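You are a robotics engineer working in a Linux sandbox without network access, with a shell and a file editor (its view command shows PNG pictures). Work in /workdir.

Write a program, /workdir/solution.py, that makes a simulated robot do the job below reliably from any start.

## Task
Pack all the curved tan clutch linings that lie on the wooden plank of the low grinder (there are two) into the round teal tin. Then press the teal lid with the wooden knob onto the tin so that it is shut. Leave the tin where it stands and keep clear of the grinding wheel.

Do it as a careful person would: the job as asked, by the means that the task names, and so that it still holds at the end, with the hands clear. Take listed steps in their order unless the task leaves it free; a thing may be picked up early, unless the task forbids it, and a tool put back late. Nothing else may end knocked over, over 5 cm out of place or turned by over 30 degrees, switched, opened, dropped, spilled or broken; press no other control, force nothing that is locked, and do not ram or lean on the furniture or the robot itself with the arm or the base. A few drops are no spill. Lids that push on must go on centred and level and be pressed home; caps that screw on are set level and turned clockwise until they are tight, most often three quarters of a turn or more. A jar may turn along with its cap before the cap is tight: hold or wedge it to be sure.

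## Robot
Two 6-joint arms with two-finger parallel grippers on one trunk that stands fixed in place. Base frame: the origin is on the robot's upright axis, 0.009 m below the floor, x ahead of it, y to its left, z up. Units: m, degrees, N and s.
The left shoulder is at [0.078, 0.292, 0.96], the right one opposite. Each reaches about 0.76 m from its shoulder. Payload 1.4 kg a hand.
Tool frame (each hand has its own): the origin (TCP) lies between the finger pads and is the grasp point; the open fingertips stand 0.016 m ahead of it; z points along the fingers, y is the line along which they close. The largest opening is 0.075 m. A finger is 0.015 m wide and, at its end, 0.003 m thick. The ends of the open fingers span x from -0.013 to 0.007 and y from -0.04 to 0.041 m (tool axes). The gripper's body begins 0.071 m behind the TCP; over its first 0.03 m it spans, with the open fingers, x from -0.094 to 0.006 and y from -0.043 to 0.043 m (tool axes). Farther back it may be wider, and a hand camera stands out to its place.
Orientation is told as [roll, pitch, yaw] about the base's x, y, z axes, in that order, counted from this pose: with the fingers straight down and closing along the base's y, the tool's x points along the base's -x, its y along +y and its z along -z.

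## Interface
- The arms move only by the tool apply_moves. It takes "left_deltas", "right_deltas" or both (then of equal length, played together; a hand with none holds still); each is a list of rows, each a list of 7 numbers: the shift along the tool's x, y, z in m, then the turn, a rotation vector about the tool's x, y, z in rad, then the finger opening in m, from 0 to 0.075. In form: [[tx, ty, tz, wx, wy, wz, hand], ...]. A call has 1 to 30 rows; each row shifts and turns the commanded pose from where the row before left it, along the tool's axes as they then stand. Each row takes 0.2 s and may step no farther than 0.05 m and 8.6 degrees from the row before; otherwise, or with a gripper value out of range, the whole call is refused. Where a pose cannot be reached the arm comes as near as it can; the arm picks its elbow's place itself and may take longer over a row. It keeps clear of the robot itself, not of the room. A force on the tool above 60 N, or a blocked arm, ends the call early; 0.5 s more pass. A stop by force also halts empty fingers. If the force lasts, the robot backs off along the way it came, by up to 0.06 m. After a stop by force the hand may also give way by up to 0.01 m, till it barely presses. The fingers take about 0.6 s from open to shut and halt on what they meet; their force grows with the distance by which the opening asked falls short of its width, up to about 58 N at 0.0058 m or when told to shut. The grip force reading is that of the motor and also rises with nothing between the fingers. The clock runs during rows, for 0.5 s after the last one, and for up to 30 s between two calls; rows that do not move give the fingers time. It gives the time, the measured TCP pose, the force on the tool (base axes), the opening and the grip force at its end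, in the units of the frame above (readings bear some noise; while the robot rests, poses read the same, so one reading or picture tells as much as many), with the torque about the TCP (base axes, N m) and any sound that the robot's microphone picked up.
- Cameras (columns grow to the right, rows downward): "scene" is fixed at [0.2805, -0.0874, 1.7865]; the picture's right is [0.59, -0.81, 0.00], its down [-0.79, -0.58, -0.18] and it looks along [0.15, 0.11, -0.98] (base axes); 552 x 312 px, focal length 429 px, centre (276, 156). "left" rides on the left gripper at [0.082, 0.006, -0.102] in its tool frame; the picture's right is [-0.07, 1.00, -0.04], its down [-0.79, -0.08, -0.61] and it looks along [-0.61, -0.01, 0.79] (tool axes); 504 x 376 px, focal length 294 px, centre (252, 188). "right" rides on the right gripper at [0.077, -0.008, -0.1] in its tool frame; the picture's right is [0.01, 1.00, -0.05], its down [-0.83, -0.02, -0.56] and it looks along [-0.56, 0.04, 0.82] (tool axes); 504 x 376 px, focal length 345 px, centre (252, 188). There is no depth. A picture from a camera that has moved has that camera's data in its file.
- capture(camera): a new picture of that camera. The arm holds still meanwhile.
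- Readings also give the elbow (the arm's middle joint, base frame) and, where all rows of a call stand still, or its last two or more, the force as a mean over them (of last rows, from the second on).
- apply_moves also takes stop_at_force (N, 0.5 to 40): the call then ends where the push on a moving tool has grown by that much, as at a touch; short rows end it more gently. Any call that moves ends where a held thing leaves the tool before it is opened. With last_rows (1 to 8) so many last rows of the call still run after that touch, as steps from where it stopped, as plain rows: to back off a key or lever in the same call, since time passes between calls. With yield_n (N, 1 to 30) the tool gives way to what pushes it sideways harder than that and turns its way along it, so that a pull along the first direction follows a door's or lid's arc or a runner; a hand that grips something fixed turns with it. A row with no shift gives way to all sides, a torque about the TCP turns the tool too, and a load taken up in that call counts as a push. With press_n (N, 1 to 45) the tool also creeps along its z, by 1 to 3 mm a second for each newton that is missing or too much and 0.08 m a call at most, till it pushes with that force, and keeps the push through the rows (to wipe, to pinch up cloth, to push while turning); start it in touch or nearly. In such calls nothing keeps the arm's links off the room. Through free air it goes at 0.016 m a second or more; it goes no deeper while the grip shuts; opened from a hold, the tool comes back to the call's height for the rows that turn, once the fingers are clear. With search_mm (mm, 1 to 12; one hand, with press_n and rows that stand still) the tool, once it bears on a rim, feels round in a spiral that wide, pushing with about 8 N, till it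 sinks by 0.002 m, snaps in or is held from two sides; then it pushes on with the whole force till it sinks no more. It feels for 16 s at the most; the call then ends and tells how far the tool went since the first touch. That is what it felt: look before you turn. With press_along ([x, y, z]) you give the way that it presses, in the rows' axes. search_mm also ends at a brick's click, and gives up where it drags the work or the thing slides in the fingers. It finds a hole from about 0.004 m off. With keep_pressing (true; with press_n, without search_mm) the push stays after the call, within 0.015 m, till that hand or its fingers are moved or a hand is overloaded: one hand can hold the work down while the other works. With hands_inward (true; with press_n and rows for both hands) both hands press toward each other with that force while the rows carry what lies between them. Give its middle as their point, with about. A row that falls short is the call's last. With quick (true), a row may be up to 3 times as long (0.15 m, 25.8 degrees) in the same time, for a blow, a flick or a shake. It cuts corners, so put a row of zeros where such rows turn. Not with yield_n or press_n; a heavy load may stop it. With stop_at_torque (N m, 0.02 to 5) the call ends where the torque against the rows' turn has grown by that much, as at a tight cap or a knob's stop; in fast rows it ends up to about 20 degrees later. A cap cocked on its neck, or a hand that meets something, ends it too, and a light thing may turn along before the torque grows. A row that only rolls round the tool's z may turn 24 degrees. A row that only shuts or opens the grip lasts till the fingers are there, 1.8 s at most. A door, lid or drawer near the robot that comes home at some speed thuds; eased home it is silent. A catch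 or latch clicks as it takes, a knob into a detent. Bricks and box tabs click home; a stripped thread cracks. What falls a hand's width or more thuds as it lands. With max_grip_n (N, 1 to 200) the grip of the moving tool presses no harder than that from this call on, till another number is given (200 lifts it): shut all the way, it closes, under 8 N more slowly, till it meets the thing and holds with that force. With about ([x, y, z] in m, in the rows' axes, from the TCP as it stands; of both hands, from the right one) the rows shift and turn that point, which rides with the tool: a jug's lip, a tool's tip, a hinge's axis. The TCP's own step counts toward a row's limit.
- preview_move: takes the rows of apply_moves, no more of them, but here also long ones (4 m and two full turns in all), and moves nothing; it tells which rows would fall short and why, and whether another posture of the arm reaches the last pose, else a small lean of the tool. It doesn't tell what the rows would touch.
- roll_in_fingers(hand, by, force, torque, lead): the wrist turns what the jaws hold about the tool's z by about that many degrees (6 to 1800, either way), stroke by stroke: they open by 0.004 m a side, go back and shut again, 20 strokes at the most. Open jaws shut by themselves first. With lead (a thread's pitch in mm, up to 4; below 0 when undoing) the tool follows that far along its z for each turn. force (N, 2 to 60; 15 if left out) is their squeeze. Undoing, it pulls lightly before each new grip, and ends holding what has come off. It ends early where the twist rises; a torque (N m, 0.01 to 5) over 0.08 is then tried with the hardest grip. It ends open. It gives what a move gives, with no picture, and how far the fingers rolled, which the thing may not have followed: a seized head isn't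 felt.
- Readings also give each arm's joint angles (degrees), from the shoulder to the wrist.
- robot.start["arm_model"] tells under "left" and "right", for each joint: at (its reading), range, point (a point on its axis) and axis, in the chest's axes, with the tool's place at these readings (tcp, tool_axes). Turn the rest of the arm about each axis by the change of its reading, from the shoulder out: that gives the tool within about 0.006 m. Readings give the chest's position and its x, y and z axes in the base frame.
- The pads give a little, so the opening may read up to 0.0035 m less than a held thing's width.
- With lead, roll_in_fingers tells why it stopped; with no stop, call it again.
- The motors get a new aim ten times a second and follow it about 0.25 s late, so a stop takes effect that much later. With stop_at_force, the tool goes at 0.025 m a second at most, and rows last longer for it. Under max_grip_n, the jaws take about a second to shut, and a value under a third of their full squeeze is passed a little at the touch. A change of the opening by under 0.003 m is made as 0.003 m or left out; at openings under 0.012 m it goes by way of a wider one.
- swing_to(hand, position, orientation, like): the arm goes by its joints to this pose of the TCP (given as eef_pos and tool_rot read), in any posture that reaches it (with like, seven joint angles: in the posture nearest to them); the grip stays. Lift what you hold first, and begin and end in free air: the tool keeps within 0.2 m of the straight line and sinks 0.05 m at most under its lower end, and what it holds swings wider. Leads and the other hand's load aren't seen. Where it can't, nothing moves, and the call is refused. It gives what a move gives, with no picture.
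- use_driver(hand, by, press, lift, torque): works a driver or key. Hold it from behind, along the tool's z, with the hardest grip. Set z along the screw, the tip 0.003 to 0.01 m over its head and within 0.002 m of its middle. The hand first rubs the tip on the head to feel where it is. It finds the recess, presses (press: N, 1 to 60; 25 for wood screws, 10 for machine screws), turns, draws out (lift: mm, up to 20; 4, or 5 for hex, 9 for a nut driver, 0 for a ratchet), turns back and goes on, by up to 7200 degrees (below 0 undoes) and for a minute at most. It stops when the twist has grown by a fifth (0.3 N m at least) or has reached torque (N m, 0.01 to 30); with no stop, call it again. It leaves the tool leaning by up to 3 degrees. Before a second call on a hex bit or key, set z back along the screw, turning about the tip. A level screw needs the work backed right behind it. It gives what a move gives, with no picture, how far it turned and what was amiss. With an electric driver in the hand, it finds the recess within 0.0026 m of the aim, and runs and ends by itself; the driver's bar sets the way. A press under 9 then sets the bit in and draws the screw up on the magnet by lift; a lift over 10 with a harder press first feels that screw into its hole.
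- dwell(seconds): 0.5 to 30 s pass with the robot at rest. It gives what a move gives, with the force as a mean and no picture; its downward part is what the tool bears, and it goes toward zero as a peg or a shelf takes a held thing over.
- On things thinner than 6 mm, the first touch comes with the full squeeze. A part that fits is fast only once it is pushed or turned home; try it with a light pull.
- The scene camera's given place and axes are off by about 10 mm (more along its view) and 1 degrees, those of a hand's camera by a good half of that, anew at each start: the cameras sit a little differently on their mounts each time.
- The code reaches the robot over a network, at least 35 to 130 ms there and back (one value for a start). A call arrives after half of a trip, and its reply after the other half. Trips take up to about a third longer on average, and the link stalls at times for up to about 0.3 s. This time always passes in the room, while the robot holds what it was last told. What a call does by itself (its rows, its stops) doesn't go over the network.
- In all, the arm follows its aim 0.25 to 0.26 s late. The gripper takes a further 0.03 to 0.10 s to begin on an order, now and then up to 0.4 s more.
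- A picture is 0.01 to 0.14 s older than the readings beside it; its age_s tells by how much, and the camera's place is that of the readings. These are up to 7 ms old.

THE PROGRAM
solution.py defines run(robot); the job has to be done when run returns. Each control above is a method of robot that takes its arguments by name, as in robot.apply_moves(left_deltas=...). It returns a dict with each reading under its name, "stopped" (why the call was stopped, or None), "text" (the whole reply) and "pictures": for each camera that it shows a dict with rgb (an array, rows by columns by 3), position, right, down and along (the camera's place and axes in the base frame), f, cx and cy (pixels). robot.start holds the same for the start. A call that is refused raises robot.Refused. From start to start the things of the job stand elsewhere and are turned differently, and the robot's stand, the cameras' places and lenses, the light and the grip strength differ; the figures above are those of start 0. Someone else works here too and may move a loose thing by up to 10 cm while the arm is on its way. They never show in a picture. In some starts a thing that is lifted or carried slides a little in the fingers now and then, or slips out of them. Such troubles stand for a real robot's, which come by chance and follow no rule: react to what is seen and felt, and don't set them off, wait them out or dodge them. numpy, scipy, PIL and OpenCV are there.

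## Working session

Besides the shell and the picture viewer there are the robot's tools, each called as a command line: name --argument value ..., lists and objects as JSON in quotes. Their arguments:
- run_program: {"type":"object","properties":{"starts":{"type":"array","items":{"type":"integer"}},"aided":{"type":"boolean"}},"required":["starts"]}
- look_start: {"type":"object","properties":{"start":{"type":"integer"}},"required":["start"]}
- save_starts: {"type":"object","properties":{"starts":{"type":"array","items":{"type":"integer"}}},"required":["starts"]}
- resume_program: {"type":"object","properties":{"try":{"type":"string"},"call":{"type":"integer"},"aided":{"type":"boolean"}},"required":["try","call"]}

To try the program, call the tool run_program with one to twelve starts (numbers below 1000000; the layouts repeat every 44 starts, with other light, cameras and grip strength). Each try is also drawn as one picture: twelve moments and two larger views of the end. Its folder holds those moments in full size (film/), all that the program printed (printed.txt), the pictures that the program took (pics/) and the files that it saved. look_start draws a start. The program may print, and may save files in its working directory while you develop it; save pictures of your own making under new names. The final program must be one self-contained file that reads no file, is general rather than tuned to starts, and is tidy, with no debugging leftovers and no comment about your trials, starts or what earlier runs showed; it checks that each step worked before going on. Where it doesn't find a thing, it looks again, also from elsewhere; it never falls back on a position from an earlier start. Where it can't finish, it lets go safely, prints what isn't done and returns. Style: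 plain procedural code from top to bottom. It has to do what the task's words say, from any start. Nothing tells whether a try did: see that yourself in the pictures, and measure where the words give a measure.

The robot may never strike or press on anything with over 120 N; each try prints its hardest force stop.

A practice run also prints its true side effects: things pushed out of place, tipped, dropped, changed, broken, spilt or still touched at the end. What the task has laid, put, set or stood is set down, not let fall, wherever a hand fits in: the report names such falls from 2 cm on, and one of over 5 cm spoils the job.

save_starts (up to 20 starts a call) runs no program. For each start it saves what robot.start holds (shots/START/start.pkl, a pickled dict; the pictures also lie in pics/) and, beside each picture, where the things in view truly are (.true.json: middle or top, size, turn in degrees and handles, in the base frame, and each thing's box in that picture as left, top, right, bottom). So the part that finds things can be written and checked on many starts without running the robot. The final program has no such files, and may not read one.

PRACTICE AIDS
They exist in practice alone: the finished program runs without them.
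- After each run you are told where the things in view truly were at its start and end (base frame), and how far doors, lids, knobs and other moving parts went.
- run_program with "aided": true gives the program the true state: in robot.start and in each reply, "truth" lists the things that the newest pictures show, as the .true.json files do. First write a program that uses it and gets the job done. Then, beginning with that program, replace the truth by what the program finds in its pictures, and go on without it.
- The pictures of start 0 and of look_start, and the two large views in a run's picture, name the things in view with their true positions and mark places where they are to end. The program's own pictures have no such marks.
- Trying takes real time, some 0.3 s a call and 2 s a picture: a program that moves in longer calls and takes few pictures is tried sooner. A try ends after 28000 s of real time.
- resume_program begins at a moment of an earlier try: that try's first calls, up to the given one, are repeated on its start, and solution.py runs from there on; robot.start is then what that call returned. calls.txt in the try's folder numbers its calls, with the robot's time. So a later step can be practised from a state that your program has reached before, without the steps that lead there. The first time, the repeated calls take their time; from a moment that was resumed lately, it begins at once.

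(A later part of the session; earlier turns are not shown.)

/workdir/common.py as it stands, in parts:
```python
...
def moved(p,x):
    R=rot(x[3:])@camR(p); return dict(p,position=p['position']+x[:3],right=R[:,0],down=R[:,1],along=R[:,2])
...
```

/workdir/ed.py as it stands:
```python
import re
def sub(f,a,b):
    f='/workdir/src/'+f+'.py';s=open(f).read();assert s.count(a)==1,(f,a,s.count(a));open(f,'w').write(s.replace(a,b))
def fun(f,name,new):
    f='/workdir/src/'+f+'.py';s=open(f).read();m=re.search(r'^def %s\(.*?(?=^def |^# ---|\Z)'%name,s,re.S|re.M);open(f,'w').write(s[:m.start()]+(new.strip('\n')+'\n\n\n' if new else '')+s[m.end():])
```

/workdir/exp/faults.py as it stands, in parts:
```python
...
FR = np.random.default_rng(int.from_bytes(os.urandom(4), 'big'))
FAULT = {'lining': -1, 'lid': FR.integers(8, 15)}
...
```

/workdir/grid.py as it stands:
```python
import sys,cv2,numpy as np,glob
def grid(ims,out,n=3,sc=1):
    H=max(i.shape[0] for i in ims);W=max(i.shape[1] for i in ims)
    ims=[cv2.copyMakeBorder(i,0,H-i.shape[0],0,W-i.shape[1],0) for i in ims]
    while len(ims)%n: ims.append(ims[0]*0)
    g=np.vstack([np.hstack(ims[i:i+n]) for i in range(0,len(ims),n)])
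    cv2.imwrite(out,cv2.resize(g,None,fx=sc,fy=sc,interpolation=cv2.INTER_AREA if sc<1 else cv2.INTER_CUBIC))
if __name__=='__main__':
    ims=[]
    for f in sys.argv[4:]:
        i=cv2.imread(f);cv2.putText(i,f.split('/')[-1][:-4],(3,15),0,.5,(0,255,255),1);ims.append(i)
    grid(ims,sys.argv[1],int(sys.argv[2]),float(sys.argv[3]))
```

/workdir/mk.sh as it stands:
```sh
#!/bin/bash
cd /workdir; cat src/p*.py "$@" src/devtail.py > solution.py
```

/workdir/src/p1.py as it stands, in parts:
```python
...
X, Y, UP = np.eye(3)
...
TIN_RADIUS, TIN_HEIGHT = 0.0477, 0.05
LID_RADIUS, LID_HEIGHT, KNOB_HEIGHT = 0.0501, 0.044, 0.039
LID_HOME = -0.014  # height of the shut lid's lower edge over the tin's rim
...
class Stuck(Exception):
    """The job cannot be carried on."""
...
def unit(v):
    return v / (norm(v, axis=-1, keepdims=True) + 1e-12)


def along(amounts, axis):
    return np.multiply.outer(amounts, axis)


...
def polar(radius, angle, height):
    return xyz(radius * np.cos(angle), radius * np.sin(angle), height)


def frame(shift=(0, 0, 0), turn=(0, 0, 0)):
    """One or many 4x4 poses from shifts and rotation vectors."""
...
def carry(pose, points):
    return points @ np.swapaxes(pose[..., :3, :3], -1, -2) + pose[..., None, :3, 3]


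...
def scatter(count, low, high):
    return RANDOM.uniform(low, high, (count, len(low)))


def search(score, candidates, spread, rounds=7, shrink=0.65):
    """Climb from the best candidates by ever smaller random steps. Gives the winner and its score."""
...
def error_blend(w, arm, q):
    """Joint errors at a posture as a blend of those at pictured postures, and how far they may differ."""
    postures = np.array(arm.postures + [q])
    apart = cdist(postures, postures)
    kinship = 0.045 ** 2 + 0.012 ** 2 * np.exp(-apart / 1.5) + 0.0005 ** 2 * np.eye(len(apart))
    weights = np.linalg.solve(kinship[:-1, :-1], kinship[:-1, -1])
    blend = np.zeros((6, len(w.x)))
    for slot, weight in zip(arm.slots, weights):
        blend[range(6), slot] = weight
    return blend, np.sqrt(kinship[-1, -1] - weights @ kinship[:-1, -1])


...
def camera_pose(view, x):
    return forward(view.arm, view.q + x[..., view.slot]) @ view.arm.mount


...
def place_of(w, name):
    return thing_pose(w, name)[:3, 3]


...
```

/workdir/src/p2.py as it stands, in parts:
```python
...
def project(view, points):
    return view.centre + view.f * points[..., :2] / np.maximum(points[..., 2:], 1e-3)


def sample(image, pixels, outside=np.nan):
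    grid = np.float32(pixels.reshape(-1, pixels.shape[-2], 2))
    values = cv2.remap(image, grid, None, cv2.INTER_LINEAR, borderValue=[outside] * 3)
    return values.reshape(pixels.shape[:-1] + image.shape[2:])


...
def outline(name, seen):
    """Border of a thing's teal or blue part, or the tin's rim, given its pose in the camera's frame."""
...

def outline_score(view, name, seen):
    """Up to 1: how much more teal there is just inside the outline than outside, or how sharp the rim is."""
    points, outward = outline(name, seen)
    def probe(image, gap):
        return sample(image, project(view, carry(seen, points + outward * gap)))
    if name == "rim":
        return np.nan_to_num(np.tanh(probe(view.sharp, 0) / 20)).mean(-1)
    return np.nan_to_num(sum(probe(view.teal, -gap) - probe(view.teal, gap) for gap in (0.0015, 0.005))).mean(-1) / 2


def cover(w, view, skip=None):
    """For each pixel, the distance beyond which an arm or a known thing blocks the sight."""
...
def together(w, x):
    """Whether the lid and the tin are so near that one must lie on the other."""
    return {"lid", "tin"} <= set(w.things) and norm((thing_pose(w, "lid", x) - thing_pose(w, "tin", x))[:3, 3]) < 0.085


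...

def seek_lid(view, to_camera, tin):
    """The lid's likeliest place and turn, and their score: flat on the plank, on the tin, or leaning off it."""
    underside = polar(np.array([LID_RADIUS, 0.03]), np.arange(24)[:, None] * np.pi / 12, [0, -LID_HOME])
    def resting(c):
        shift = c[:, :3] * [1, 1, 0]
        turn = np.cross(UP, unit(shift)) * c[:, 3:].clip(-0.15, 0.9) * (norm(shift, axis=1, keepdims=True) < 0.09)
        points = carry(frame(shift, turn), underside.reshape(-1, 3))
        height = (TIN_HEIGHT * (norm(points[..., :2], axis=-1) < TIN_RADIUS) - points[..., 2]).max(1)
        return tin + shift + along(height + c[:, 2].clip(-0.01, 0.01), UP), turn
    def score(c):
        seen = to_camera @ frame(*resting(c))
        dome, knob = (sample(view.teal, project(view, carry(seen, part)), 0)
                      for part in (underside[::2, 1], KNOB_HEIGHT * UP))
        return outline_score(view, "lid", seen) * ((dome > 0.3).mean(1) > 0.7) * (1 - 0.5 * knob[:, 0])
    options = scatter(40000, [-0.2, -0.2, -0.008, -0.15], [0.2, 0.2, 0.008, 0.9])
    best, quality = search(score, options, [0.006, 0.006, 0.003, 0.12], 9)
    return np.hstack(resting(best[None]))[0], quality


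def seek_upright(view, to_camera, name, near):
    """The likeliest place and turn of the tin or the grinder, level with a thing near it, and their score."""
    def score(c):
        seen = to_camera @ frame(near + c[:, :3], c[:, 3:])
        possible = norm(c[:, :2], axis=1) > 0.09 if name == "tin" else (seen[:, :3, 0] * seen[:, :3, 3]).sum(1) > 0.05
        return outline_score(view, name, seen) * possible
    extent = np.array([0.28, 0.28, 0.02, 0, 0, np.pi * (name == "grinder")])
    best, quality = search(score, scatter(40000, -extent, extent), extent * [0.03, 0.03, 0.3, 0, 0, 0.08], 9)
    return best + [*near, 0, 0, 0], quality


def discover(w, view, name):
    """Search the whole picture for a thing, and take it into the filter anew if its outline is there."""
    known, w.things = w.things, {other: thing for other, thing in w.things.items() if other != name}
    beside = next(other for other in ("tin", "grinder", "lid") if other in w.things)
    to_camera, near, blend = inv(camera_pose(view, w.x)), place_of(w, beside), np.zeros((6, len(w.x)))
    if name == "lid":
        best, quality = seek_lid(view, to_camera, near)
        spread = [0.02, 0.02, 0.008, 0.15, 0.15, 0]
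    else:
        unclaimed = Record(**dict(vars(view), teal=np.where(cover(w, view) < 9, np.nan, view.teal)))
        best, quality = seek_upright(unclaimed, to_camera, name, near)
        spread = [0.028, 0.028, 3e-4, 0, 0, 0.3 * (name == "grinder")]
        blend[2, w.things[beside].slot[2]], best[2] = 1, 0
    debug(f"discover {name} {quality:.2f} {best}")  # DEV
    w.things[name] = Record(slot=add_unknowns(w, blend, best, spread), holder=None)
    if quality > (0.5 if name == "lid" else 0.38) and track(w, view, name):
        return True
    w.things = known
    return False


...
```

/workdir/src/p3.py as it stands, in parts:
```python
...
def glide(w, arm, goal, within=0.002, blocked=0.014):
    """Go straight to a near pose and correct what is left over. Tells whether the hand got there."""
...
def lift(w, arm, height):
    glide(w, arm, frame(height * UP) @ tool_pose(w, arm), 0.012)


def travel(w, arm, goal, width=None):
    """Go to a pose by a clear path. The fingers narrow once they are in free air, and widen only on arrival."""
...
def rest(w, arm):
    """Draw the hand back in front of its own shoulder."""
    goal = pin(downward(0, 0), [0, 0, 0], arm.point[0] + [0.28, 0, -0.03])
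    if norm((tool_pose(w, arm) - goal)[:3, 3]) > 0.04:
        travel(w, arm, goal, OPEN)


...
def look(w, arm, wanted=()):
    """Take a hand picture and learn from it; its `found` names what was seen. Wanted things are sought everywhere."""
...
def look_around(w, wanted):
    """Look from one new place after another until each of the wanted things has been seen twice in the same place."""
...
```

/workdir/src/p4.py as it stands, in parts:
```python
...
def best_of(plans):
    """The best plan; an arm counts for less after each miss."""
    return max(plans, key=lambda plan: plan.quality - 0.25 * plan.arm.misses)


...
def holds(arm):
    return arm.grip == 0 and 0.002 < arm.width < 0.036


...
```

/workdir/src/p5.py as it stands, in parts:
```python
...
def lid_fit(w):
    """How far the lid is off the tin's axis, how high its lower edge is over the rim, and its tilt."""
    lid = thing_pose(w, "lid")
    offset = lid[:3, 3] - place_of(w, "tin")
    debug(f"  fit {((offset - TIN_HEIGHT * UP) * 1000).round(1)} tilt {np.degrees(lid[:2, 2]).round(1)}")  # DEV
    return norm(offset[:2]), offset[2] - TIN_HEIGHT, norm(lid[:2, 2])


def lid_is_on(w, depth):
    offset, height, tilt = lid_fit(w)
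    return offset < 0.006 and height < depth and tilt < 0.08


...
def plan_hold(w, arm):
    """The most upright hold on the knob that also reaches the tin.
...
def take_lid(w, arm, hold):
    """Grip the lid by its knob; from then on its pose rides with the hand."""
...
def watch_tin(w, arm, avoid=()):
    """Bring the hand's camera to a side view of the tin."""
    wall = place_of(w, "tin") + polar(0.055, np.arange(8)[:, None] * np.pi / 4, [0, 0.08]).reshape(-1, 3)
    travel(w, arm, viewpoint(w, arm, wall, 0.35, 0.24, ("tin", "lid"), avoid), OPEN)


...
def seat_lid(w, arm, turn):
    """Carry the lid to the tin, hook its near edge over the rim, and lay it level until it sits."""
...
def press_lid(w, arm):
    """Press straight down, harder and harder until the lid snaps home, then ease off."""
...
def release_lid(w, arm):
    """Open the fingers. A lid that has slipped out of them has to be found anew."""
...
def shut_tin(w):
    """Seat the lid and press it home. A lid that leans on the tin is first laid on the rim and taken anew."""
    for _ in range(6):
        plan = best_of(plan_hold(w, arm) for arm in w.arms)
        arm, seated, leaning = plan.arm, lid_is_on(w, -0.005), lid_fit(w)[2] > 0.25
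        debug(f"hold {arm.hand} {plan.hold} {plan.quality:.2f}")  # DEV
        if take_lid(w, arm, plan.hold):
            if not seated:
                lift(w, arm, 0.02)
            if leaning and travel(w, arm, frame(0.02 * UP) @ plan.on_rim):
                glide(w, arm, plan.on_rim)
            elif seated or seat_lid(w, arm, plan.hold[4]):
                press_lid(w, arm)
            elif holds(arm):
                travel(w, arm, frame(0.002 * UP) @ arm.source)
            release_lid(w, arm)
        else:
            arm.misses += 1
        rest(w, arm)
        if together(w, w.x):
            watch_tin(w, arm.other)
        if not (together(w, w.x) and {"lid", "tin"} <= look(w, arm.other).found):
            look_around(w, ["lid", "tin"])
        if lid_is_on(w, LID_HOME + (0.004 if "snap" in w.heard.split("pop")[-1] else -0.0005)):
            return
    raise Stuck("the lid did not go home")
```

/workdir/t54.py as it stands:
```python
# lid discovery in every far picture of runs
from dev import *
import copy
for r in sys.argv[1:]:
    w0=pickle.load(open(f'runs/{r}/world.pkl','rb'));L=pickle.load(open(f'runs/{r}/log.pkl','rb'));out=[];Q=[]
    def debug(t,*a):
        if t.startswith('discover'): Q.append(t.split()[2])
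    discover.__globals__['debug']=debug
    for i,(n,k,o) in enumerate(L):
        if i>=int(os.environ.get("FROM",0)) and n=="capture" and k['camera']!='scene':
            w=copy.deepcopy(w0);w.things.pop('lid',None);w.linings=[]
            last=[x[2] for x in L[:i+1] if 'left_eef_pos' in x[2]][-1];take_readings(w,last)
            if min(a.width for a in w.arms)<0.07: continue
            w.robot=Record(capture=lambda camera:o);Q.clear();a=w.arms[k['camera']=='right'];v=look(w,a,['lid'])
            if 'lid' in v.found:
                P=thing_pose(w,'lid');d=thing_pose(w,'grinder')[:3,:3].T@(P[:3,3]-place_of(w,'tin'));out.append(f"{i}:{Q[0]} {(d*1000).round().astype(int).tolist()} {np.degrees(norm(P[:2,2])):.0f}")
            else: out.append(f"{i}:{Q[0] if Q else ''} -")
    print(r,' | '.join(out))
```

```bash
cd /workdir && cat > lb.sh <<'E'
#!/bin/bash
for r in "$@"; do echo == $r; grep "FAULT\|HEARD\|discover lid\|] hold\| fit \|STROKE\|STOPPED\|press\|knob w" runs/$r/dbg.txt | uniq | sed 's/ t=[0-9]*//; s/\(discover lid [0-9.-]*\).*/\1/; s/\(hold [a-z]*\) \[ *[^ ]* *\([^ ]*\).*\] /\1 \2 q/; s/ moved.*//; s/\(STOPPED .\{20\}\).*/\1/; s/  */ /g; s/\[[0-9]*\] press/p/' | tr '\n' ';'; echo; done
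E
chmod +x lb.sh; ./lb.sh 047_start13240 047_start13226 047_start13237 047_start13232
```

```text
== 047_start13240
[73] fit [110.1 39.9 -50. ] tilt [0. 0.];[73] hold left 0.5395 q1.80;[84] knob width 0.0204;[89] fit [-5.7 5.6 32.9] tilt [-5.1 2.6];[90] FAULT lid at [-4. -2. 74.] low 69;[91] STOPPED fault [];[100] discover lid 0.65;[102] fit [-7.4 8.5 -6.9] tilt [-35.3 22. ];[102] hold left 0.1683 q2.07;[119] fit [ -2.5 -25.7 -6.8] tilt [-36.7 21.3];[119] hold left 0.1505 q1.83;[137] fit [ -2.8 -25.5 -6.3] tilt [-36.8 20.7];[137] hold left 0.2027 q1.87;[152] fit [-7.5 9.5 -6.7] tilt [-36.6 20.9];[152] hold left 0.1557 q2.04;[172] fit [-12.1 2.6 -6.2] tilt [-36.6 20.6];[172] hold left 0.153 q2.17;[189] fit [ -3. -25.7 -6.2] tilt [-36.5 20.3];
== 047_start13226
[74] fit [113.7 30. -50. ] tilt [0. 0.];[74] hold left 0.9307 q1.16;[87] knob width 0.0204;[89] FAULT lid at [ 27. 87. 102.] low 100;[90] STOPPED fault [];[97] discover lid 0.75;[99] fit [ 39.6 18.9 -19.3] tilt [35.8 15. ];[99] hold left 1.2938 q1.16;[107] knob width 0.0202;[118] fit [-2.6 -0.4 -5.6] tilt [8.1 0.8];[118] hold right 0.6265 q1.64;[124] HEARD snap;[126] HEARD pop;[126] knob width 0.0204;[131] fit [-4. -4.9 29.4] tilt [-5.9 -2.7];[134] fit [-5.3 -1.2 12.7] tilt [-5.1 -3.4];[134] STROKE;[137] fit [ 0. -0. -11.5] tilt [-1. -0.6];p 5;[139] HEARD snap;p 10;[146] fit [ 0.7 -1.1 -14. ] tilt [-0.7 0.8];
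== 047_start13237
[64] fit [113.8 28.6 -49.9] tilt [0. 0.];[64] hold left 0.9603 q1.22;[79] knob width 0.0197;[81] FAULT lid at [ 30. 87. 101.] low 100;[82] STOPPED fault [];[89] discover lid 0.62;[91] fit [ 44.2 5.5 -17.8] tilt [36.6 9.7];[91] hold left 1.2524 q1.05;[99] knob width 0.0196;[109] fit [-2.9 -2. -9.6] tilt [ 1.3 -0.4];[109] hold left 0.5286 q1.82;[118] knob width 0.0197;[119] HEARD snap;p 5;[126] fit [ 0.4 1.7 -14.1] tilt [-0.1 -1. ];
== 047_start13232
[72] fit [109.7 42.3 -49.9] tilt [0. 0.];[72] hold left 1.015 q1.08;[85] knob width 0.0204;[87] FAULT lid at [-5. -3. 85.] low 81;[88] STOPPED fault [];[95] discover lid 0.80;[97] fit [-7.3 6.2 -4.8] tilt [-9.5 10.2];[97] hold left 0.5657 q1.73;[106] knob width 0.0204;[111] fit [-1.7 1.6 35.1] tilt [-6.1 3.7];[117] fit [-7.4 1.2 11.5] tilt [-4.1 2.3];[117] STROKE;[120] fit [ 0.4 -0.1 -9.1] tilt [-0.2 0.9];p 5;[122] HEARD snap;p 10;[129] fit [ -0.1 -0.7 -12.8] tilt [-0.3 -0. ];
```

```bash
cd /workdir && d=runs/047_start13240; sed -n '/\[100 t/,/\[137 /p' $d/dbg.txt | grep -v "route\|glide\|fit" | cut -c1-150;  python3 grid.py g.jpg 3 0.85 $(ls $d/v1*.jpg | head -6)
```

```text
[100 t=195] discover lid 0.65 [ 0.4512  0.065   0.6211 -0.4468 -0.4649  0.    ]
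[100 t=195] look left ['grinder', 'lid', 'tin'] hand shift [0.1 0.5 0.6] grinder:0.91/33/0.19 tin:0.72/47/0.21 lid:0.33/66/0.22
[102 t=200] look left ['grinder', 'lid', 'tin'] hand shift [-0.9 -0.1  1.6] grinder:0.88/30/0.14 tin:0.87/23/0.16 lid:0.18/57/1.22
[102 t=200] hold left [-0.556   0.1683  0.0014  0.0061  0.0047  0.0827] 2.07
[105 t=206] look left ['grinder'] hand shift [ 0.8 -0.8  0.3] grinder:0.97/31/0.16
[107 t=208] look left ['grinder'] hand shift [ 0.5 -0.4  0.2] grinder:0.86/25/0.20 lid:0.20/42/0.63
[111 t=223] look right ['tin'] hand shift [ 0.5 -0.9  0.5] tin:0.85/36/0.24 lid:0.18/48/0.56
[114 t=234] look left ['grinder', 'lid', 'tin'] hand shift [-0.4 -0.3  0. ] grinder:0.92/33/0.17 tin:0.87/23/0.21 lid:0.27/48/1.11
[116 t=237] look left ['grinder', 'lid'] hand shift [-0.   0.7 -1.1] grinder:0.88/40/0.12 lid:0.55/66/0.46
[119 t=245] second search found lid
[119 t=245] look right ['lid', 'tin'] hand shift [0.8 1.9 0.8] tin:0.94/32/0.17 lid:0.60/52/0.55
[119 t=245] hold left [-0.5377  0.1505 -0.0077  0.0056  0.2171  0.0044] 1.83
[123 t=255] look left ['grinder'] hand shift [ 0.3  0.3 -0.3] grinder:0.94/32/0.19
[125 t=257] look left ['grinder'] hand shift [ 0.3  0.2 -0.1] grinder:0.91/22/0.15
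[129 t=271] look right ['tin'] hand shift [-1.4  1.3  0.3] tin:0.58/45/0.21 lid:0.09/46/1.57
[132 t=282] second search found lid
[132 t=282] look left ['grinder', 'lid', 'tin'] hand shift [-0.   0.3 -0.5] grinder:0.84/35/0.15 tin:0.92/36/0.18 lid:0.63/66/0.55
[134 t=286] look left ['grinder', 'lid'] hand shift [-1.  -0.6 -0.7] grinder:0.82/40/0.20 lid:0.39/66/0.80
[137 t=293] second search found lid
```

View /workdir/g.jpg

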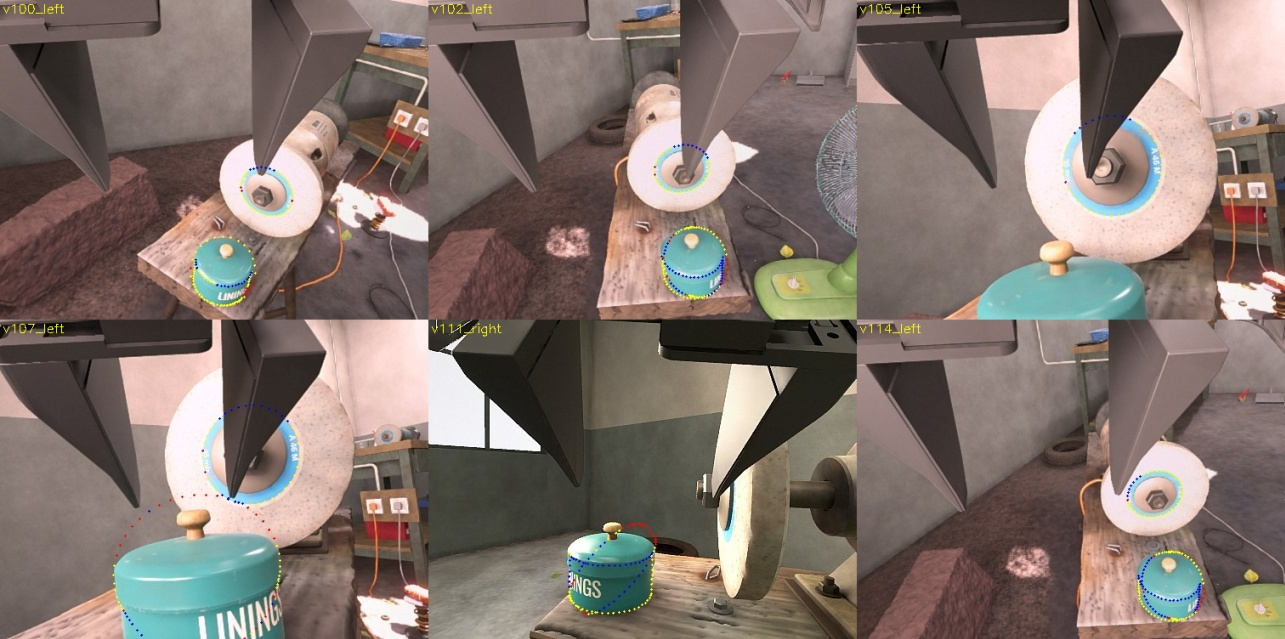

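```bash
cd /workdir && python3 - <<'E'
from ed import *
fun('p2','outline_score','''
def outline_score(view, name, seen, outside=None):
    """Up to 1: how much more teal there is just inside the outline than outside, or how sharp the rim is."""
    points, outward = outline(name, seen)
    def probe(image, gap):
        return sample(image, project(view, carry(seen, points + outward * gap)))
    if name == "rim":
        return np.nan_to_num(np.tanh(probe(view.sharp, 0) / 20)).mean(-1)
    outside = view.teal if outside is None else outside
    return np.nan_to_num(sum(probe(view.teal, -gap) - probe(outside, gap) for gap in (0.0015, 0.005))).mean(-1) / 2
''')
fun('p2','seek_lid','''
def seek_lid(w, view, tin):
    """The lid's likeliest place and turn, and their score: flat on the plank, on the tin, or leaning off it."""
    to_camera, outside = inv(camera_pose(view, w.x)), np.where(cover(w, view) < 9, 0.3 * view.teal, view.teal)
    underside = polar(np.array([LID_RADIUS, 0.03]), np.arange(24)[:, None] * np.pi / 12, [0, -LID_HOME])
    def resting(c):
        shift = c[:, :3] * [1, 1, 0]
        steepest = np.interp(norm(shift, axis=1), [0, 0.04, 0.085, 0.095], [0.05, 0.9, 0.9, 0])
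        turn = np.cross(UP, unit(shift)) * (c[:, 3].clip(0, 1) * steepest)[:, None]
        points = carry(frame(shift, turn), underside.reshape(-1, 3))
        height = (TIN_HEIGHT * (norm(points[..., :2], axis=-1) < TIN_RADIUS) - points[..., 2]).max(1)
        return tin + shift + along(height + c[:, 2].clip(-0.01, 0.01), UP), turn
    def score(c):
        seen = to_camera @ frame(*resting(c))
        dome, knob = (sample(view.teal, project(view, carry(seen, part)), 0)
                      for part in (underside[::2, 1], KNOB_HEIGHT * UP))
        return outline_score(view, "lid", seen, outside) * ((dome > 0.3).mean(1) > 0.7) * (1 - 0.5 * knob[:, 0])
    options = scatter(40000, [-0.2, -0.2, -0.008, 0], [0.2, 0.2, 0.008, 1])
    best, quality = search(score, options, [0.006, 0.006, 0.003, 0.15], 9)
    return np.hstack(resting(best[None]))[0], quality
''')
fun('p2','seek_upright','''
def seek_upright(w, view, name, near):
    """The likeliest place and turn of the tin or the grinder, level with a thing near it, and their score."""
    to_camera = inv(camera_pose(view, w.x))
    unclaimed = Record(**dict(vars(view), teal=np.where(cover(w, view) < 9, np.nan, view.teal)))
    def score(c):
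        seen = to_camera @ frame(near + c[:, :3], c[:, 3:])
        possible = norm(c[:, :2], axis=1) > 0.09 if name == "tin" else (seen[:, :3, 0] * seen[:, :3, 3]).sum(1) > 0.05
        return outline_score(unclaimed, name, seen) * possible
    extent = np.array([0.28, 0.28, 0.02, 0, 0, np.pi * (name == "grinder")])
    best, quality = search(score, scatter(40000, -extent, extent), extent * [0.03, 0.03, 0.3, 0, 0, 0.08], 9)
    return best + [*near, 0, 0, 0], quality
''')
sub('p2','''    to_camera, near, blend = inv(camera_pose(view, w.x)), place_of(w, beside), np.zeros((6, len(w.x)))
''','''    blend = np.zeros((6, len(w.x)))
''')
sub('p2','seek_lid(view, to_camera, near)','seek_lid(w, view, place_of(w, beside))')
sub('p2','''        unclaimed = Record(**dict(vars(view), teal=np.where(cover(w, view) < 9, np.nan, view.teal)))
        best, quality = seek_upright(unclaimed, to_camera, name, near)
''','''        best, quality = seek_upright(w, view, name, place_of(w, beside))
''')
sub('p2','(0.5 if name == "lid" else 0.38)','(0.6 if name == "lid" else 0.38)')
sub('p5','''            look_around(w, ["lid", "tin"])
''','''            w.things.pop("lid", None)
            look_around(w, ["lid", "tin"])
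''')
E
export OMP_NUM_THREADS=1; (FROM=80 python3 t54.py 046_start13237 046_start13230 047_start13240 047_start13226 047_start13232 > a.txt &  python3 t54.py 044_start13204 044_start13201 041_start8823 > b.txt; wait); cat a.txt b.txt | tr -d ','
```

```text
046_start13237 82:0.68 [27 35 31] 40 | 84:0.71 [29 38 29] 39 | 87:0.70 [22 39 30] 39 | 90:0.68 [27 33 31] 40 | 92:0.71 [25 32 33] 40 | 95:0.48 - | 98:0.71 [25 33 33] 40 | 100:0.75 [28 41 29] 38 | 103:0.74 [25 40 30] 39
046_start13230 99:0.84 [3 0 34] 0 | 101:0.85 [1 1 35] 0 | 117:0.61 -
047_start13240 100:0.81 [3 1 33] 0 | 102:0.80 [3 -1 34] 1 | 111:0.68 - | 114:0.80 [1 -1 36] 1 | 116:0.75 [3 -2 35] 1 | 119:0.62 [8 -13 31] 7 | 129:0.62 - | 132:0.82 [2 0 34] 0 | 134:0.80 [3 -3 34] 1 | 137:0.60 [-1 1 36] 1 | 147:0.66 - | 150:0.81 [2 0 34] 0 | 152:0.81 [2 -1 35] 1 | 161:0.62 - | 164:0.76 [2 -3 35] 1 | 166:0.81 [2 1 34] 1 | 169:0.61 [10 -15 32] 8 | 172:0.83 [1 1 35] 0 | 181:0.57 - | 184:0.78 [3 -1 34] 0 | 186:0.82 [3 1 34] 1 | 189:0.60 -
047_start13226 97:0.79 [2 45 29] 39 | 99:0.79 [2 46 28] 39 | 118:0.54 - | 146:0.70 -
047_start13232 95:0.91 [-8 -2 44] 13 | 97:0.89 [-18 3 44] 16 | 129:0.62 -
044_start13204 2:0.79 [32 120 -9] 1 | 4:0.00 - | 7:0.88 [24 116 -2] 0 | 9:0.75 [26 118 -4] 1 | 12:0.51 - | 15:0.00 - | 40:0.00 - | 44:0.39 - | 46:0.45 - | 69:0.03 - | 87:0.33 - | 96:0.92 [20 113 -1] 0 | 98:0.85 [20 113 -2] 1 | 100:0.88 [19 113 -1] 0 | 103:0.57 - | 106:0.63 [20 115 -3] 1 | 108:0.72 [20 113 -1] 0 | 111:0.39 - | 114:0.70 [19 113 0] 0 | 116:0.76 [19 112 0] 0 | 119:0.63 [19 114 -1] 2
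044_start13201 2:0.42 - | 4:0.43 - | 7:0.78 [24 116 -1] 0 | 9:0.82 [23 115 -1] 1 | 12:0.79 [23 116 -1] 1 | 14:0.63 [22 115 0] 0 | 37:0.00 - | 39:0.07 - | 41:0.53 - | 62:0.57 - | 81:0.16 - | 84:0.80 [21 115 -3] 1 | 86:0.77 [19 113 -1] 0 | 114:0.71 -
041_start8823 2:0.63 [30 118 -7] 2 | 4:0.39 - | 7:0.90 [21 115 2] 1 | 9:0.88 [21 115 1] 1 | 12:0.67 [24 117 -3] 1 | 14:0.46 - | 37: - | 39:0.28 - | 42:0.64 [23 117 -2] 1 | 58:0.25 - | 60:0.62 [23 116 -1] 1 | 81: - | 99:0.21 - | 102:0.89 [19 118 0] 0 | 104:0.89 [18 118 1] 1 | 133:0.56 -
```

```bash
cd /workdir && python3 - <<'E'
from ed import *
fun('p5','shut_tin','''
def move_lid(w, plan):
    """Take the lid, seat it and press it; one that leans on the tin is only laid on the rim. Tells whether it was pressed."""
    arm, seated, leaning = plan.arm, lid_is_on(w, -0.005), lid_fit(w)[2] > 0.35
    if not take_lid(w, arm, plan.hold):
        arm.misses += 1
        return False
    if not seated:
        lift(w, arm, 0.02)
        if leaning and travel(w, arm, frame(0.02 * UP) @ plan.on_rim):
            glide(w, arm, plan.on_rim)
        elif holds(arm):
            seated = seat_lid(w, arm, plan.hold[4])
            if holds(arm) and not seated:
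                travel(w, arm, frame(0.002 * UP) @ arm.source)
    if seated:
        press_lid(w, arm)
    release_lid(w, arm)
    return seated


def shut_tin(w):
    """Work on the lid until it is seen to be home, with the hands off it."""
    for _ in range(8):
        plan = best_of(plan_hold(w, arm) for arm in w.arms)
        debug(f"hold {plan.arm.hand} {plan.hold} {plan.quality:.2f}")  # DEV
        pressed = move_lid(w, plan)
        rest(w, plan.arm)
        if together(w, w.x):
            watch_tin(w, plan.arm.other)
        if not (together(w, w.x) and {"lid", "tin"} <= look(w, plan.arm.other).found):
            w.things.pop("lid", None)
            look_around(w, ["lid", "tin"])
        snapped = "snap" in w.heard.split("pop")[-1]
        if (snapped or pressed) and lid_is_on(w, LID_HOME + (0.004 if snapped else -0.0005)):
            return
    raise Stuck("the lid did not go home")
''')
E
sed -i "s/^FAULT = .*/FAULT = {'lining': -1, 'lid': -1}/" exp/faults.py; cat > exp/f2.py <<'E'
_pick = pick_lining; DONE = set()
def pick_lining(w, plan):
    ok = _pick(w, plan)
    if ok and w.packed not in DONE: DONE.add(w.packed); FAULT['lining'] = FR.integers(3, 16)
    return ok
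def shut_tin(w): pass
E
./mk.sh exp/faults.py exp/f2.py
```

```text
(no output)
```

run_program --starts '[13240,13237,13241,13243,13232,13242,13206,13207]' --aided true

```text
start 13240: the program ran to its end; ended at 230 s after 84 calls; force stops 0; side effects: plank lining on the floor; picture: runs/048_start13240/film.png
truly, at the start (base frame, m): clutch lining middle [0.485, -0.041, 0.562], turned -14.0 degrees; packing tin middle [0.466, 0.048, 0.58], turned -91.0 degrees; clutch lining middle [0.408, -0.013, 0.562], turned -78.0 degrees; lid middle [0.577, 0.086, 0.577], turned -91.0 degrees; low grinder wheel middle [0.617, -0.231, 0.68], turned to -0.0 degrees (shut 0.0, open 360.0); low grinder switch middle [0.572, -0.271, 0.593], turned to -12.0 degrees (shut -12.0, open 12.0)
truly, at the end (base frame, m): clutch lining middle [0.471, 0.057, 0.566], turned -159.0 degrees; packing tin middle [0.466, 0.048, 0.58], turned -91.0 degrees; clutch lining middle [0.61, -0.246, 0.012], turned -39.0 degrees; low grinder wheel middle [0.617, -0.231, 0.68], turned to -0.0 degrees (shut 0.0, open 360.0); low grinder switch middle [0.572, -0.271, 0.593], turned to -12.0 degrees (shut -12.0, open 12.0); fan rotor middle [0.111, -0.423, 0.541], turned to 0.0 degrees (shut 0.0, open 360.0); lid middle [0.577, 0.086, 0.577], turned -91.0 degrees
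truly, parts that move: low grinder wheel turns from 0 (shut) to 360 (open) degrees: -0 at the start, -0 to -0 on the way, -0 at the end; low grinder switch turns from -12 (shut) to 12 (open) degrees: -12 at the start, -12 to -12 on the way, -12 at the end; fan rotor turns from 0 (shut) to 360 (open) degrees: 0 at the start, 0 to 0 on the way, 0 at the end
Not done: a lining was not found. 1 of 2 linings are packed and the tin is not shut.

start 13237: the program ran to its end; ended at 211 s after 83 calls; force stops 0; side effects: plank lining on the floor; picture: runs/048_start13237/film.png
truly, at the start (base frame, m): clutch lining middle [0.532, -0.097, 0.553], turned -173.0 degrees; packing tin middle [0.531, 0.005, 0.572], turned -95.0 degrees; clutch lining middle [0.469, -0.039, 0.553], turned -70.0 degrees; low grinder wheel middle [0.663, -0.284, 0.672], turned to -0.0 degrees (shut 0.0, open 360.0); low grinder switch middle [0.615, -0.32, 0.584], turned to -12.0 degrees (shut -12.0, open 12.0)
truly, at the end (base frame, m): clutch lining middle [0.531, 0.007, 0.557], turned -172.0 degrees; packing tin middle [0.531, 0.005, 0.572], turned -95.0 degrees; clutch lining middle [0.443, 0.253, 0.003], turned -180.0 degrees; low grinder wheel middle [0.663, -0.284, 0.672], turned to -0.0 degrees (shut 0.0, open 360.0); low grinder switch middle [0.615, -0.32, 0.584], turned to -12.0 degrees (shut -12.0, open 12.0)
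truly, parts that move: low grinder wheel turns from 0 (shut) to 360 (open) degrees: -0 at the start, -0 to -0 on the way, -0 at the end; low grinder switch turns from -12 (shut) to 12 (open) degrees: -12 at the start, -12 to -12 on the way, -12 at the end; fan rotor turns from 0 (shut) to 360 (open) degrees: 0 at the start, 0 to 0 on the way, 0 at the end
Not done: a lining was not found. 1 of 2 linings are packed and the tin is not shut.

start 13241: the program ran to its end; ended at 219 s after 83 calls; force stops 0; side effects: plank lining on the floor; plank lining was dropped, not set down; picture: runs/048_start13241/film.png
truly, at the start (base frame, m): clutch lining middle [0.552, -0.072, 0.565], turned -157.0 degrees; packing tin middle [0.544, 0.014, 0.584], turned -89.0 degrees; clutch lining middle [0.482, -0.027, 0.565], turned -69.0 degrees; lid middle [0.653, 0.055, 0.581], turned -89.0 degrees; low grinder wheel middle [0.703, -0.261, 0.684], turned to -0.0 degrees (shut 0.0, open 360.0)
truly, at the end (base frame, m): clutch lining middle [0.539, 0.014, 0.569], turned -140.0 degrees; packing tin middle [0.545, 0.014, 0.584], turned -89.0 degrees; clutch lining middle [0.361, -0.032, 0.019], turned 81.0 degrees; low grinder wheel middle [0.703, -0.261, 0.684], turned to -0.0 degrees (shut 0.0, open 360.0); low grinder switch middle [0.659, -0.302, 0.596], turned to -12.0 degrees (shut -12.0, open 12.0)
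truly, parts that move: low grinder wheel turns from 0 (shut) to 360 (open) degrees: -0 at the start, -0 to -0 on the way, -0 at the end; fan rotor turns from 0 (shut) to 360 (open) degrees: 0 at the start, 0 to 0 on the way, 0 at the end; low grinder switch turns from -12 (shut) to 12 (open) degrees: -12 at the start, -12 to -12 on the way, -12 at the end
Not done: a lining was not found. 1 of 2 linings are packed and the tin is not shut.

start 13243: the program ran to its end; ended at 230 s after 86 calls; force stops 0; side effects: plank lining on the floor; picture: runs/048_start13243/film.png
truly, at the start (base frame, m): clutch lining middle [0.496, -0.075, 0.556], turned -40.0 degrees; packing tin middle [0.493, 0.036, 0.575], turned -93.0 degrees; clutch lining middle [0.428, -0.011, 0.556], turned -76.0 degrees; lid middle [0.605, 0.07, 0.572], turned -93.0 degrees; low grinder wheel middle [0.633, -0.248, 0.675], turned to -0.0 degrees (shut 0.0, open 360.0); low grinder switch middle [0.587, -0.286, 0.587], turned to -12.0 degrees (shut -12.0, open 12.0)
truly, at the end (base frame, m): clutch lining middle [0.501, 0.039, 0.56], turned 16.0 degrees; packing tin middle [0.493, 0.037, 0.575], turned -93.0 degrees; clutch lining middle [0.355, -0.293, 0.006], turned -27.0 degrees; low grinder wheel middle [0.633, -0.248, 0.675], turned to -0.0 degrees (shut 0.0, open 360.0); low grinder switch middle [0.587, -0.286, 0.587], turned to -12.0 degrees (shut -12.0, open 12.0); fan rotor middle [0.121, -0.422, 0.535], turned to -0.0 degrees (shut 0.0, open 360.0)
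truly, parts that move: low grinder wheel turns from 0 (shut) to 360 (open) degrees: -0 at the start, -0 to -0 on the way, -0 at the end; low grinder switch turns from -12 (shut) to 12 (open) degrees: -12 at the start, -12 to -12 on the way, -12 at the end; fan rotor turns from 0 (shut) to 360 (open) degrees: 0 at the start, 0 to 0 on the way, -0 at the end
Not done: a lining was not found. 1 of 2 linings are packed and the tin is not shut.

start 13232: the program ran to its end; ended at 228 s after 88 calls; force stops 0; side effects: plank lining on the floor; picture: runs/048_start13232/film.png
truly, at the start (base frame, m): clutch lining middle [0.568, -0.077, 0.558], turned 9.0 degrees; packing tin middle [0.558, 0.0, 0.577], turned -91.0 degrees; clutch lining middle [0.492, -0.032, 0.558], turned -77.0 degrees; lid middle [0.669, 0.039, 0.573], turned -91.0 degrees; low grinder wheel middle [0.712, -0.278, 0.677], turned to -0.0 degrees (shut 0.0, open 360.0)
truly, at the end (base frame, m): clutch lining middle [0.564, 0.003, 0.562], turned 21.0 degrees; packing tin middle [0.558, 0.0, 0.577], turned -91.0 degrees; clutch lining middle [0.338, 0.051, 0.008], turned 152.0 degrees; fan rotor middle [0.208, -0.475, 0.537], turned to 0.0 degrees (shut 0.0, open 360.0); low grinder wheel middle [0.712, -0.278, 0.677], turned to -0.0 degrees (shut 0.0, open 360.0); low grinder switch middle [0.667, -0.318, 0.589], turned to -12.0 degrees (shut -12.0, open 12.0)
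truly, parts that move: low grinder wheel turns from 0 (shut) to 360 (open) degrees: -0 at the start, -0 to -0 on the way, -0 at the end; fan rotor turns from 0 (shut) to 360 (open) degrees: 0 at the start, 0 to 0 on the way, 0 at the end; low grinder switch turns from -12 (shut) to 12 (open) degrees: -12 at the start, -12 to -12 on the way, -12 at the end
Not done: a lining was not found. 1 of 2 linings are packed and the tin is not shut.

start 13242: the program ran to its end; ended at 219 s after 83 calls; force stops 0; side effects: plank lining on the floor; picture: runs/048_start13242/film.png
truly, at the start (base frame, m): clutch lining middle [0.543, -0.092, 0.557], turned -47.0 degrees; packing tin middle [0.549, 0.003, 0.576], turned -91.0 degrees; clutch lining middle [0.486, -0.036, 0.557], turned -71.0 degrees; low grinder wheel middle [0.702, -0.274, 0.676], turned to -0.0 degrees (shut 0.0, open 360.0); lid middle [0.659, 0.042, 0.573], turned -91.0 degrees
truly, at the end (base frame, m): clutch lining middle [0.558, 0.009, 0.561], turned 18.0 degrees; packing tin middle [0.549, 0.003, 0.576], turned -91.0 degrees; clutch lining middle [0.582, -0.073, 0.007], turned -112.0 degrees; fan rotor middle [0.197, -0.47, 0.536], turned to 0.0 degrees (shut 0.0, open 360.0); low grinder wheel middle [0.702, -0.274, 0.676], turned to -0.0 degrees (shut 0.0, open 360.0); low grinder switch middle [0.657, -0.315, 0.588], turned to -12.0 degrees (shut -12.0, open 12.0)
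truly, parts that move: low grinder wheel turns from 0 (shut) to 360 (open) degrees: -0 at the start, -0 to -0 on the way, -0 at the end; fan rotor turns from 0 (shut) to 360 (open) degrees: 0 at the start, 0 to 0 on the way, 0 at the end; low grinder switch turns from -12 (shut) to 12 (open) degrees: -12 at the start, -12 to -12 on the way, -12 at the end
Not done: a lining was not found. 1 of 2 linings are packed and the tin is not shut.

start 13206: the program ran to its end; ended at 216 s after 86 calls; force stops 0; side effects: plank lining on the floor; plank lining was dropped, not set down; picture: runs/048_start13206/film.png
truly, at the start (base frame, m): clutch lining middle [0.571, -0.055, 0.559], turned 28.0 degrees; packing tin middle [0.54, 0.037, 0.577], turned -83.0 degrees; clutch lining middle [0.48, -0.023, 0.559], turned -74.0 degrees; lid middle [0.645, 0.089, 0.574], turned -83.0 degrees; low grinder wheel middle [0.728, -0.219, 0.677], turned to -0.0 degrees (shut 0.0, open 360.0); low grinder switch middle [0.689, -0.265, 0.59], turned to -12.0 degrees (shut -12.0, open 12.0); fan rotor middle [0.253, -0.479, 0.538], turned to 0.0 degrees (shut 0.0, open 360.0)
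truly, at the end (base frame, m): 
truly, parts that move: low grinder wheel turns from 0 (shut) to 360 (open) degrees: -0 at the start, -0 to -0 on the way, -0 at the end; low grinder switch turns from -12 (shut) to 12 (open) degrees: -12 at the start, -12 to -12 on the way, -12 at the end; fan rotor turns from 0 (shut) to 360 (open) degrees: 0 at the start, 0 to 0 on the way, 0 at the end
Not done: a lining was not found. 1 of 2 linings are packed and the tin is not shut.

start 13207: the program ran to its end; ended at 238 s after 101 calls; force stops 0; side effects: plank lining on the floor; picture: runs/048_start13207/film.png
truly, at the start (base frame, m): clutch lining middle [0.504, -0.12, 0.555], turned -151.0 degrees; packing tin middle [0.526, -0.03, 0.573], turned -94.0 degrees; clutch lining middle [0.449, -0.061, 0.555], turned -85.0 degrees; low grinder wheel middle [0.662, -0.317, 0.673], turned to -0.0 degrees (shut 0.0, open 360.0); low grinder switch middle [0.615, -0.354, 0.585], turned to -12.0 degrees (shut -12.0, open 12.0); lid middle [0.639, 0.002, 0.57], turned -94.0 degrees
truly, at the end (base frame, m): 
truly, parts that move: low grinder wheel turns from 0 (shut) to 360 (open) degrees: -0 at the start, -0 to -0 on the way, -0 at the end; low grinder switch turns from -12 (shut) to 12 (open) degrees: -12 at the start, -12 to -12 on the way, -12 at the end; fan rotor turns from 0 (shut) to 360 (open) degrees: 0 at the start, 0 to 0 on the way, 0 at the end
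Not done: a lining was not found. 1 of 2 linings are packed and the tin is not shut.
```

```bash
cd /workdir && for r in runs/048*; do echo -n "${r##*start}: "; grep "FAULT\|HEARD\|FILL\|] pinch" $r/dbg.txt | sed 's/\[[0-9]* t=[0-9]*\] //; s/\(pinch \[[^]]*\]\).*/\1/; s/  */ /g; s/\([0-9]\.[0-9][0-9][0-9]\)[0-9]*/\1/g' | tr '\n' ';'; echo; done
```

```text
13206: pinch [-0.128 -0.076 2.732];FAULT lining at [ -9. -70. 85.] low 77;HEARD thud, thud;FILL 0.00;pinch [-0.046 -0.023 1.379];FILL 0.24;
13207: pinch [-0.146 -0.073 2.754];FAULT lining at [ 23. -79. 64.] low 57;FILL 0.00;pinch [-0.118 -0.067 2.829];FILL 0.14;pinch [-0.068 -0.051 1.589];FAULT lining at [ 61. -58. 54.] low 48;HEARD thud, thud;FILL 0.13;
13232: pinch [-0.145 -0.064 2.830];FAULT lining at [-16. -45. 93.] low 83;HEARD thud, thud;FILL 0.00;pinch [-0.067 -0.021 1.193];FILL 0.21;
13237: pinch [-0.126 -0.065 3.011];FAULT lining at [-16. -72. 82.] low 75;HEARD thud, thud;FILL 0.00;pinch [-0.046 -0.034 1.221];FILL 0.22;
13240: pinch [-0.114 -0.073 2.823];FAULT lining at [-14. -82. 83.] low 76;HEARD thud;FILL 0.00;pinch [-0.050 -0.021 0.832 ];FILL 0.02;
13241: pinch [-0.136 -0.064 2.945];FAULT lining at [-13. -84. 29.] low 23;HEARD thud, thud;FILL 0.00;pinch [-0.061 -0.029 1.402];FILL 0.19;
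13242: pinch [-0.139 -0.065 2.939];FAULT lining at [-14. -79. 52.] low 41;HEARD thud;FILL 0.00;pinch [-0.060 -0.045 0.216];FILL 0.13;
13243: pinch [-0.127 -0.069 2.879];FAULT lining at [ -2. -90. 33.] low 28;HEARD thud;FILL 0.00;pinch [-0.038 -0.039 0.369];FILL 0.09;
```

```bash
cd /workdir && cat > exp/f2.py <<'E'
_pick = pick_lining; DONE = set(); _take = take_lid; _lay = lay_in_tin; _seat = seat_lid
KIND = FR.choice(['lid', 'tin1', 'tin2'])
def nudge(w, name):
    d = polar(FR.uniform(0.04, 0.1), FR.uniform(0, 6.3), 0); w.x[w.things[name].slot[:3]] += d; debug(f"FAULT moved {name} {d}")
def pick_lining(w, plan):
    ok = _pick(w, plan)
    if ok and w.packed == 1 and 1 not in DONE: DONE.add(1); FAULT['lining'] = FR.integers(6, 16)
    return ok
def take_lid(w, arm, hold):
    if KIND == 'lid' and KIND not in DONE: DONE.add(KIND); nudge(w, 'lid')
    return _take(w, arm, hold)
def lay_in_tin(w, arm, floor):
    if KIND == 'tin1' and KIND not in DONE: DONE.add(KIND); lift(w, arm, 0.07); nudge(w, 'tin')
    return _lay(w, arm, floor)
def seat_lid(w, arm, turn):
    if KIND == 'tin2' and KIND not in DONE: DONE.add(KIND); lift(w, arm, 0.05); nudge(w, 'tin')
    return _seat(w, arm, turn)
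E
./mk.sh exp/faults.py exp/f2.py
```

```text
(no output)
```

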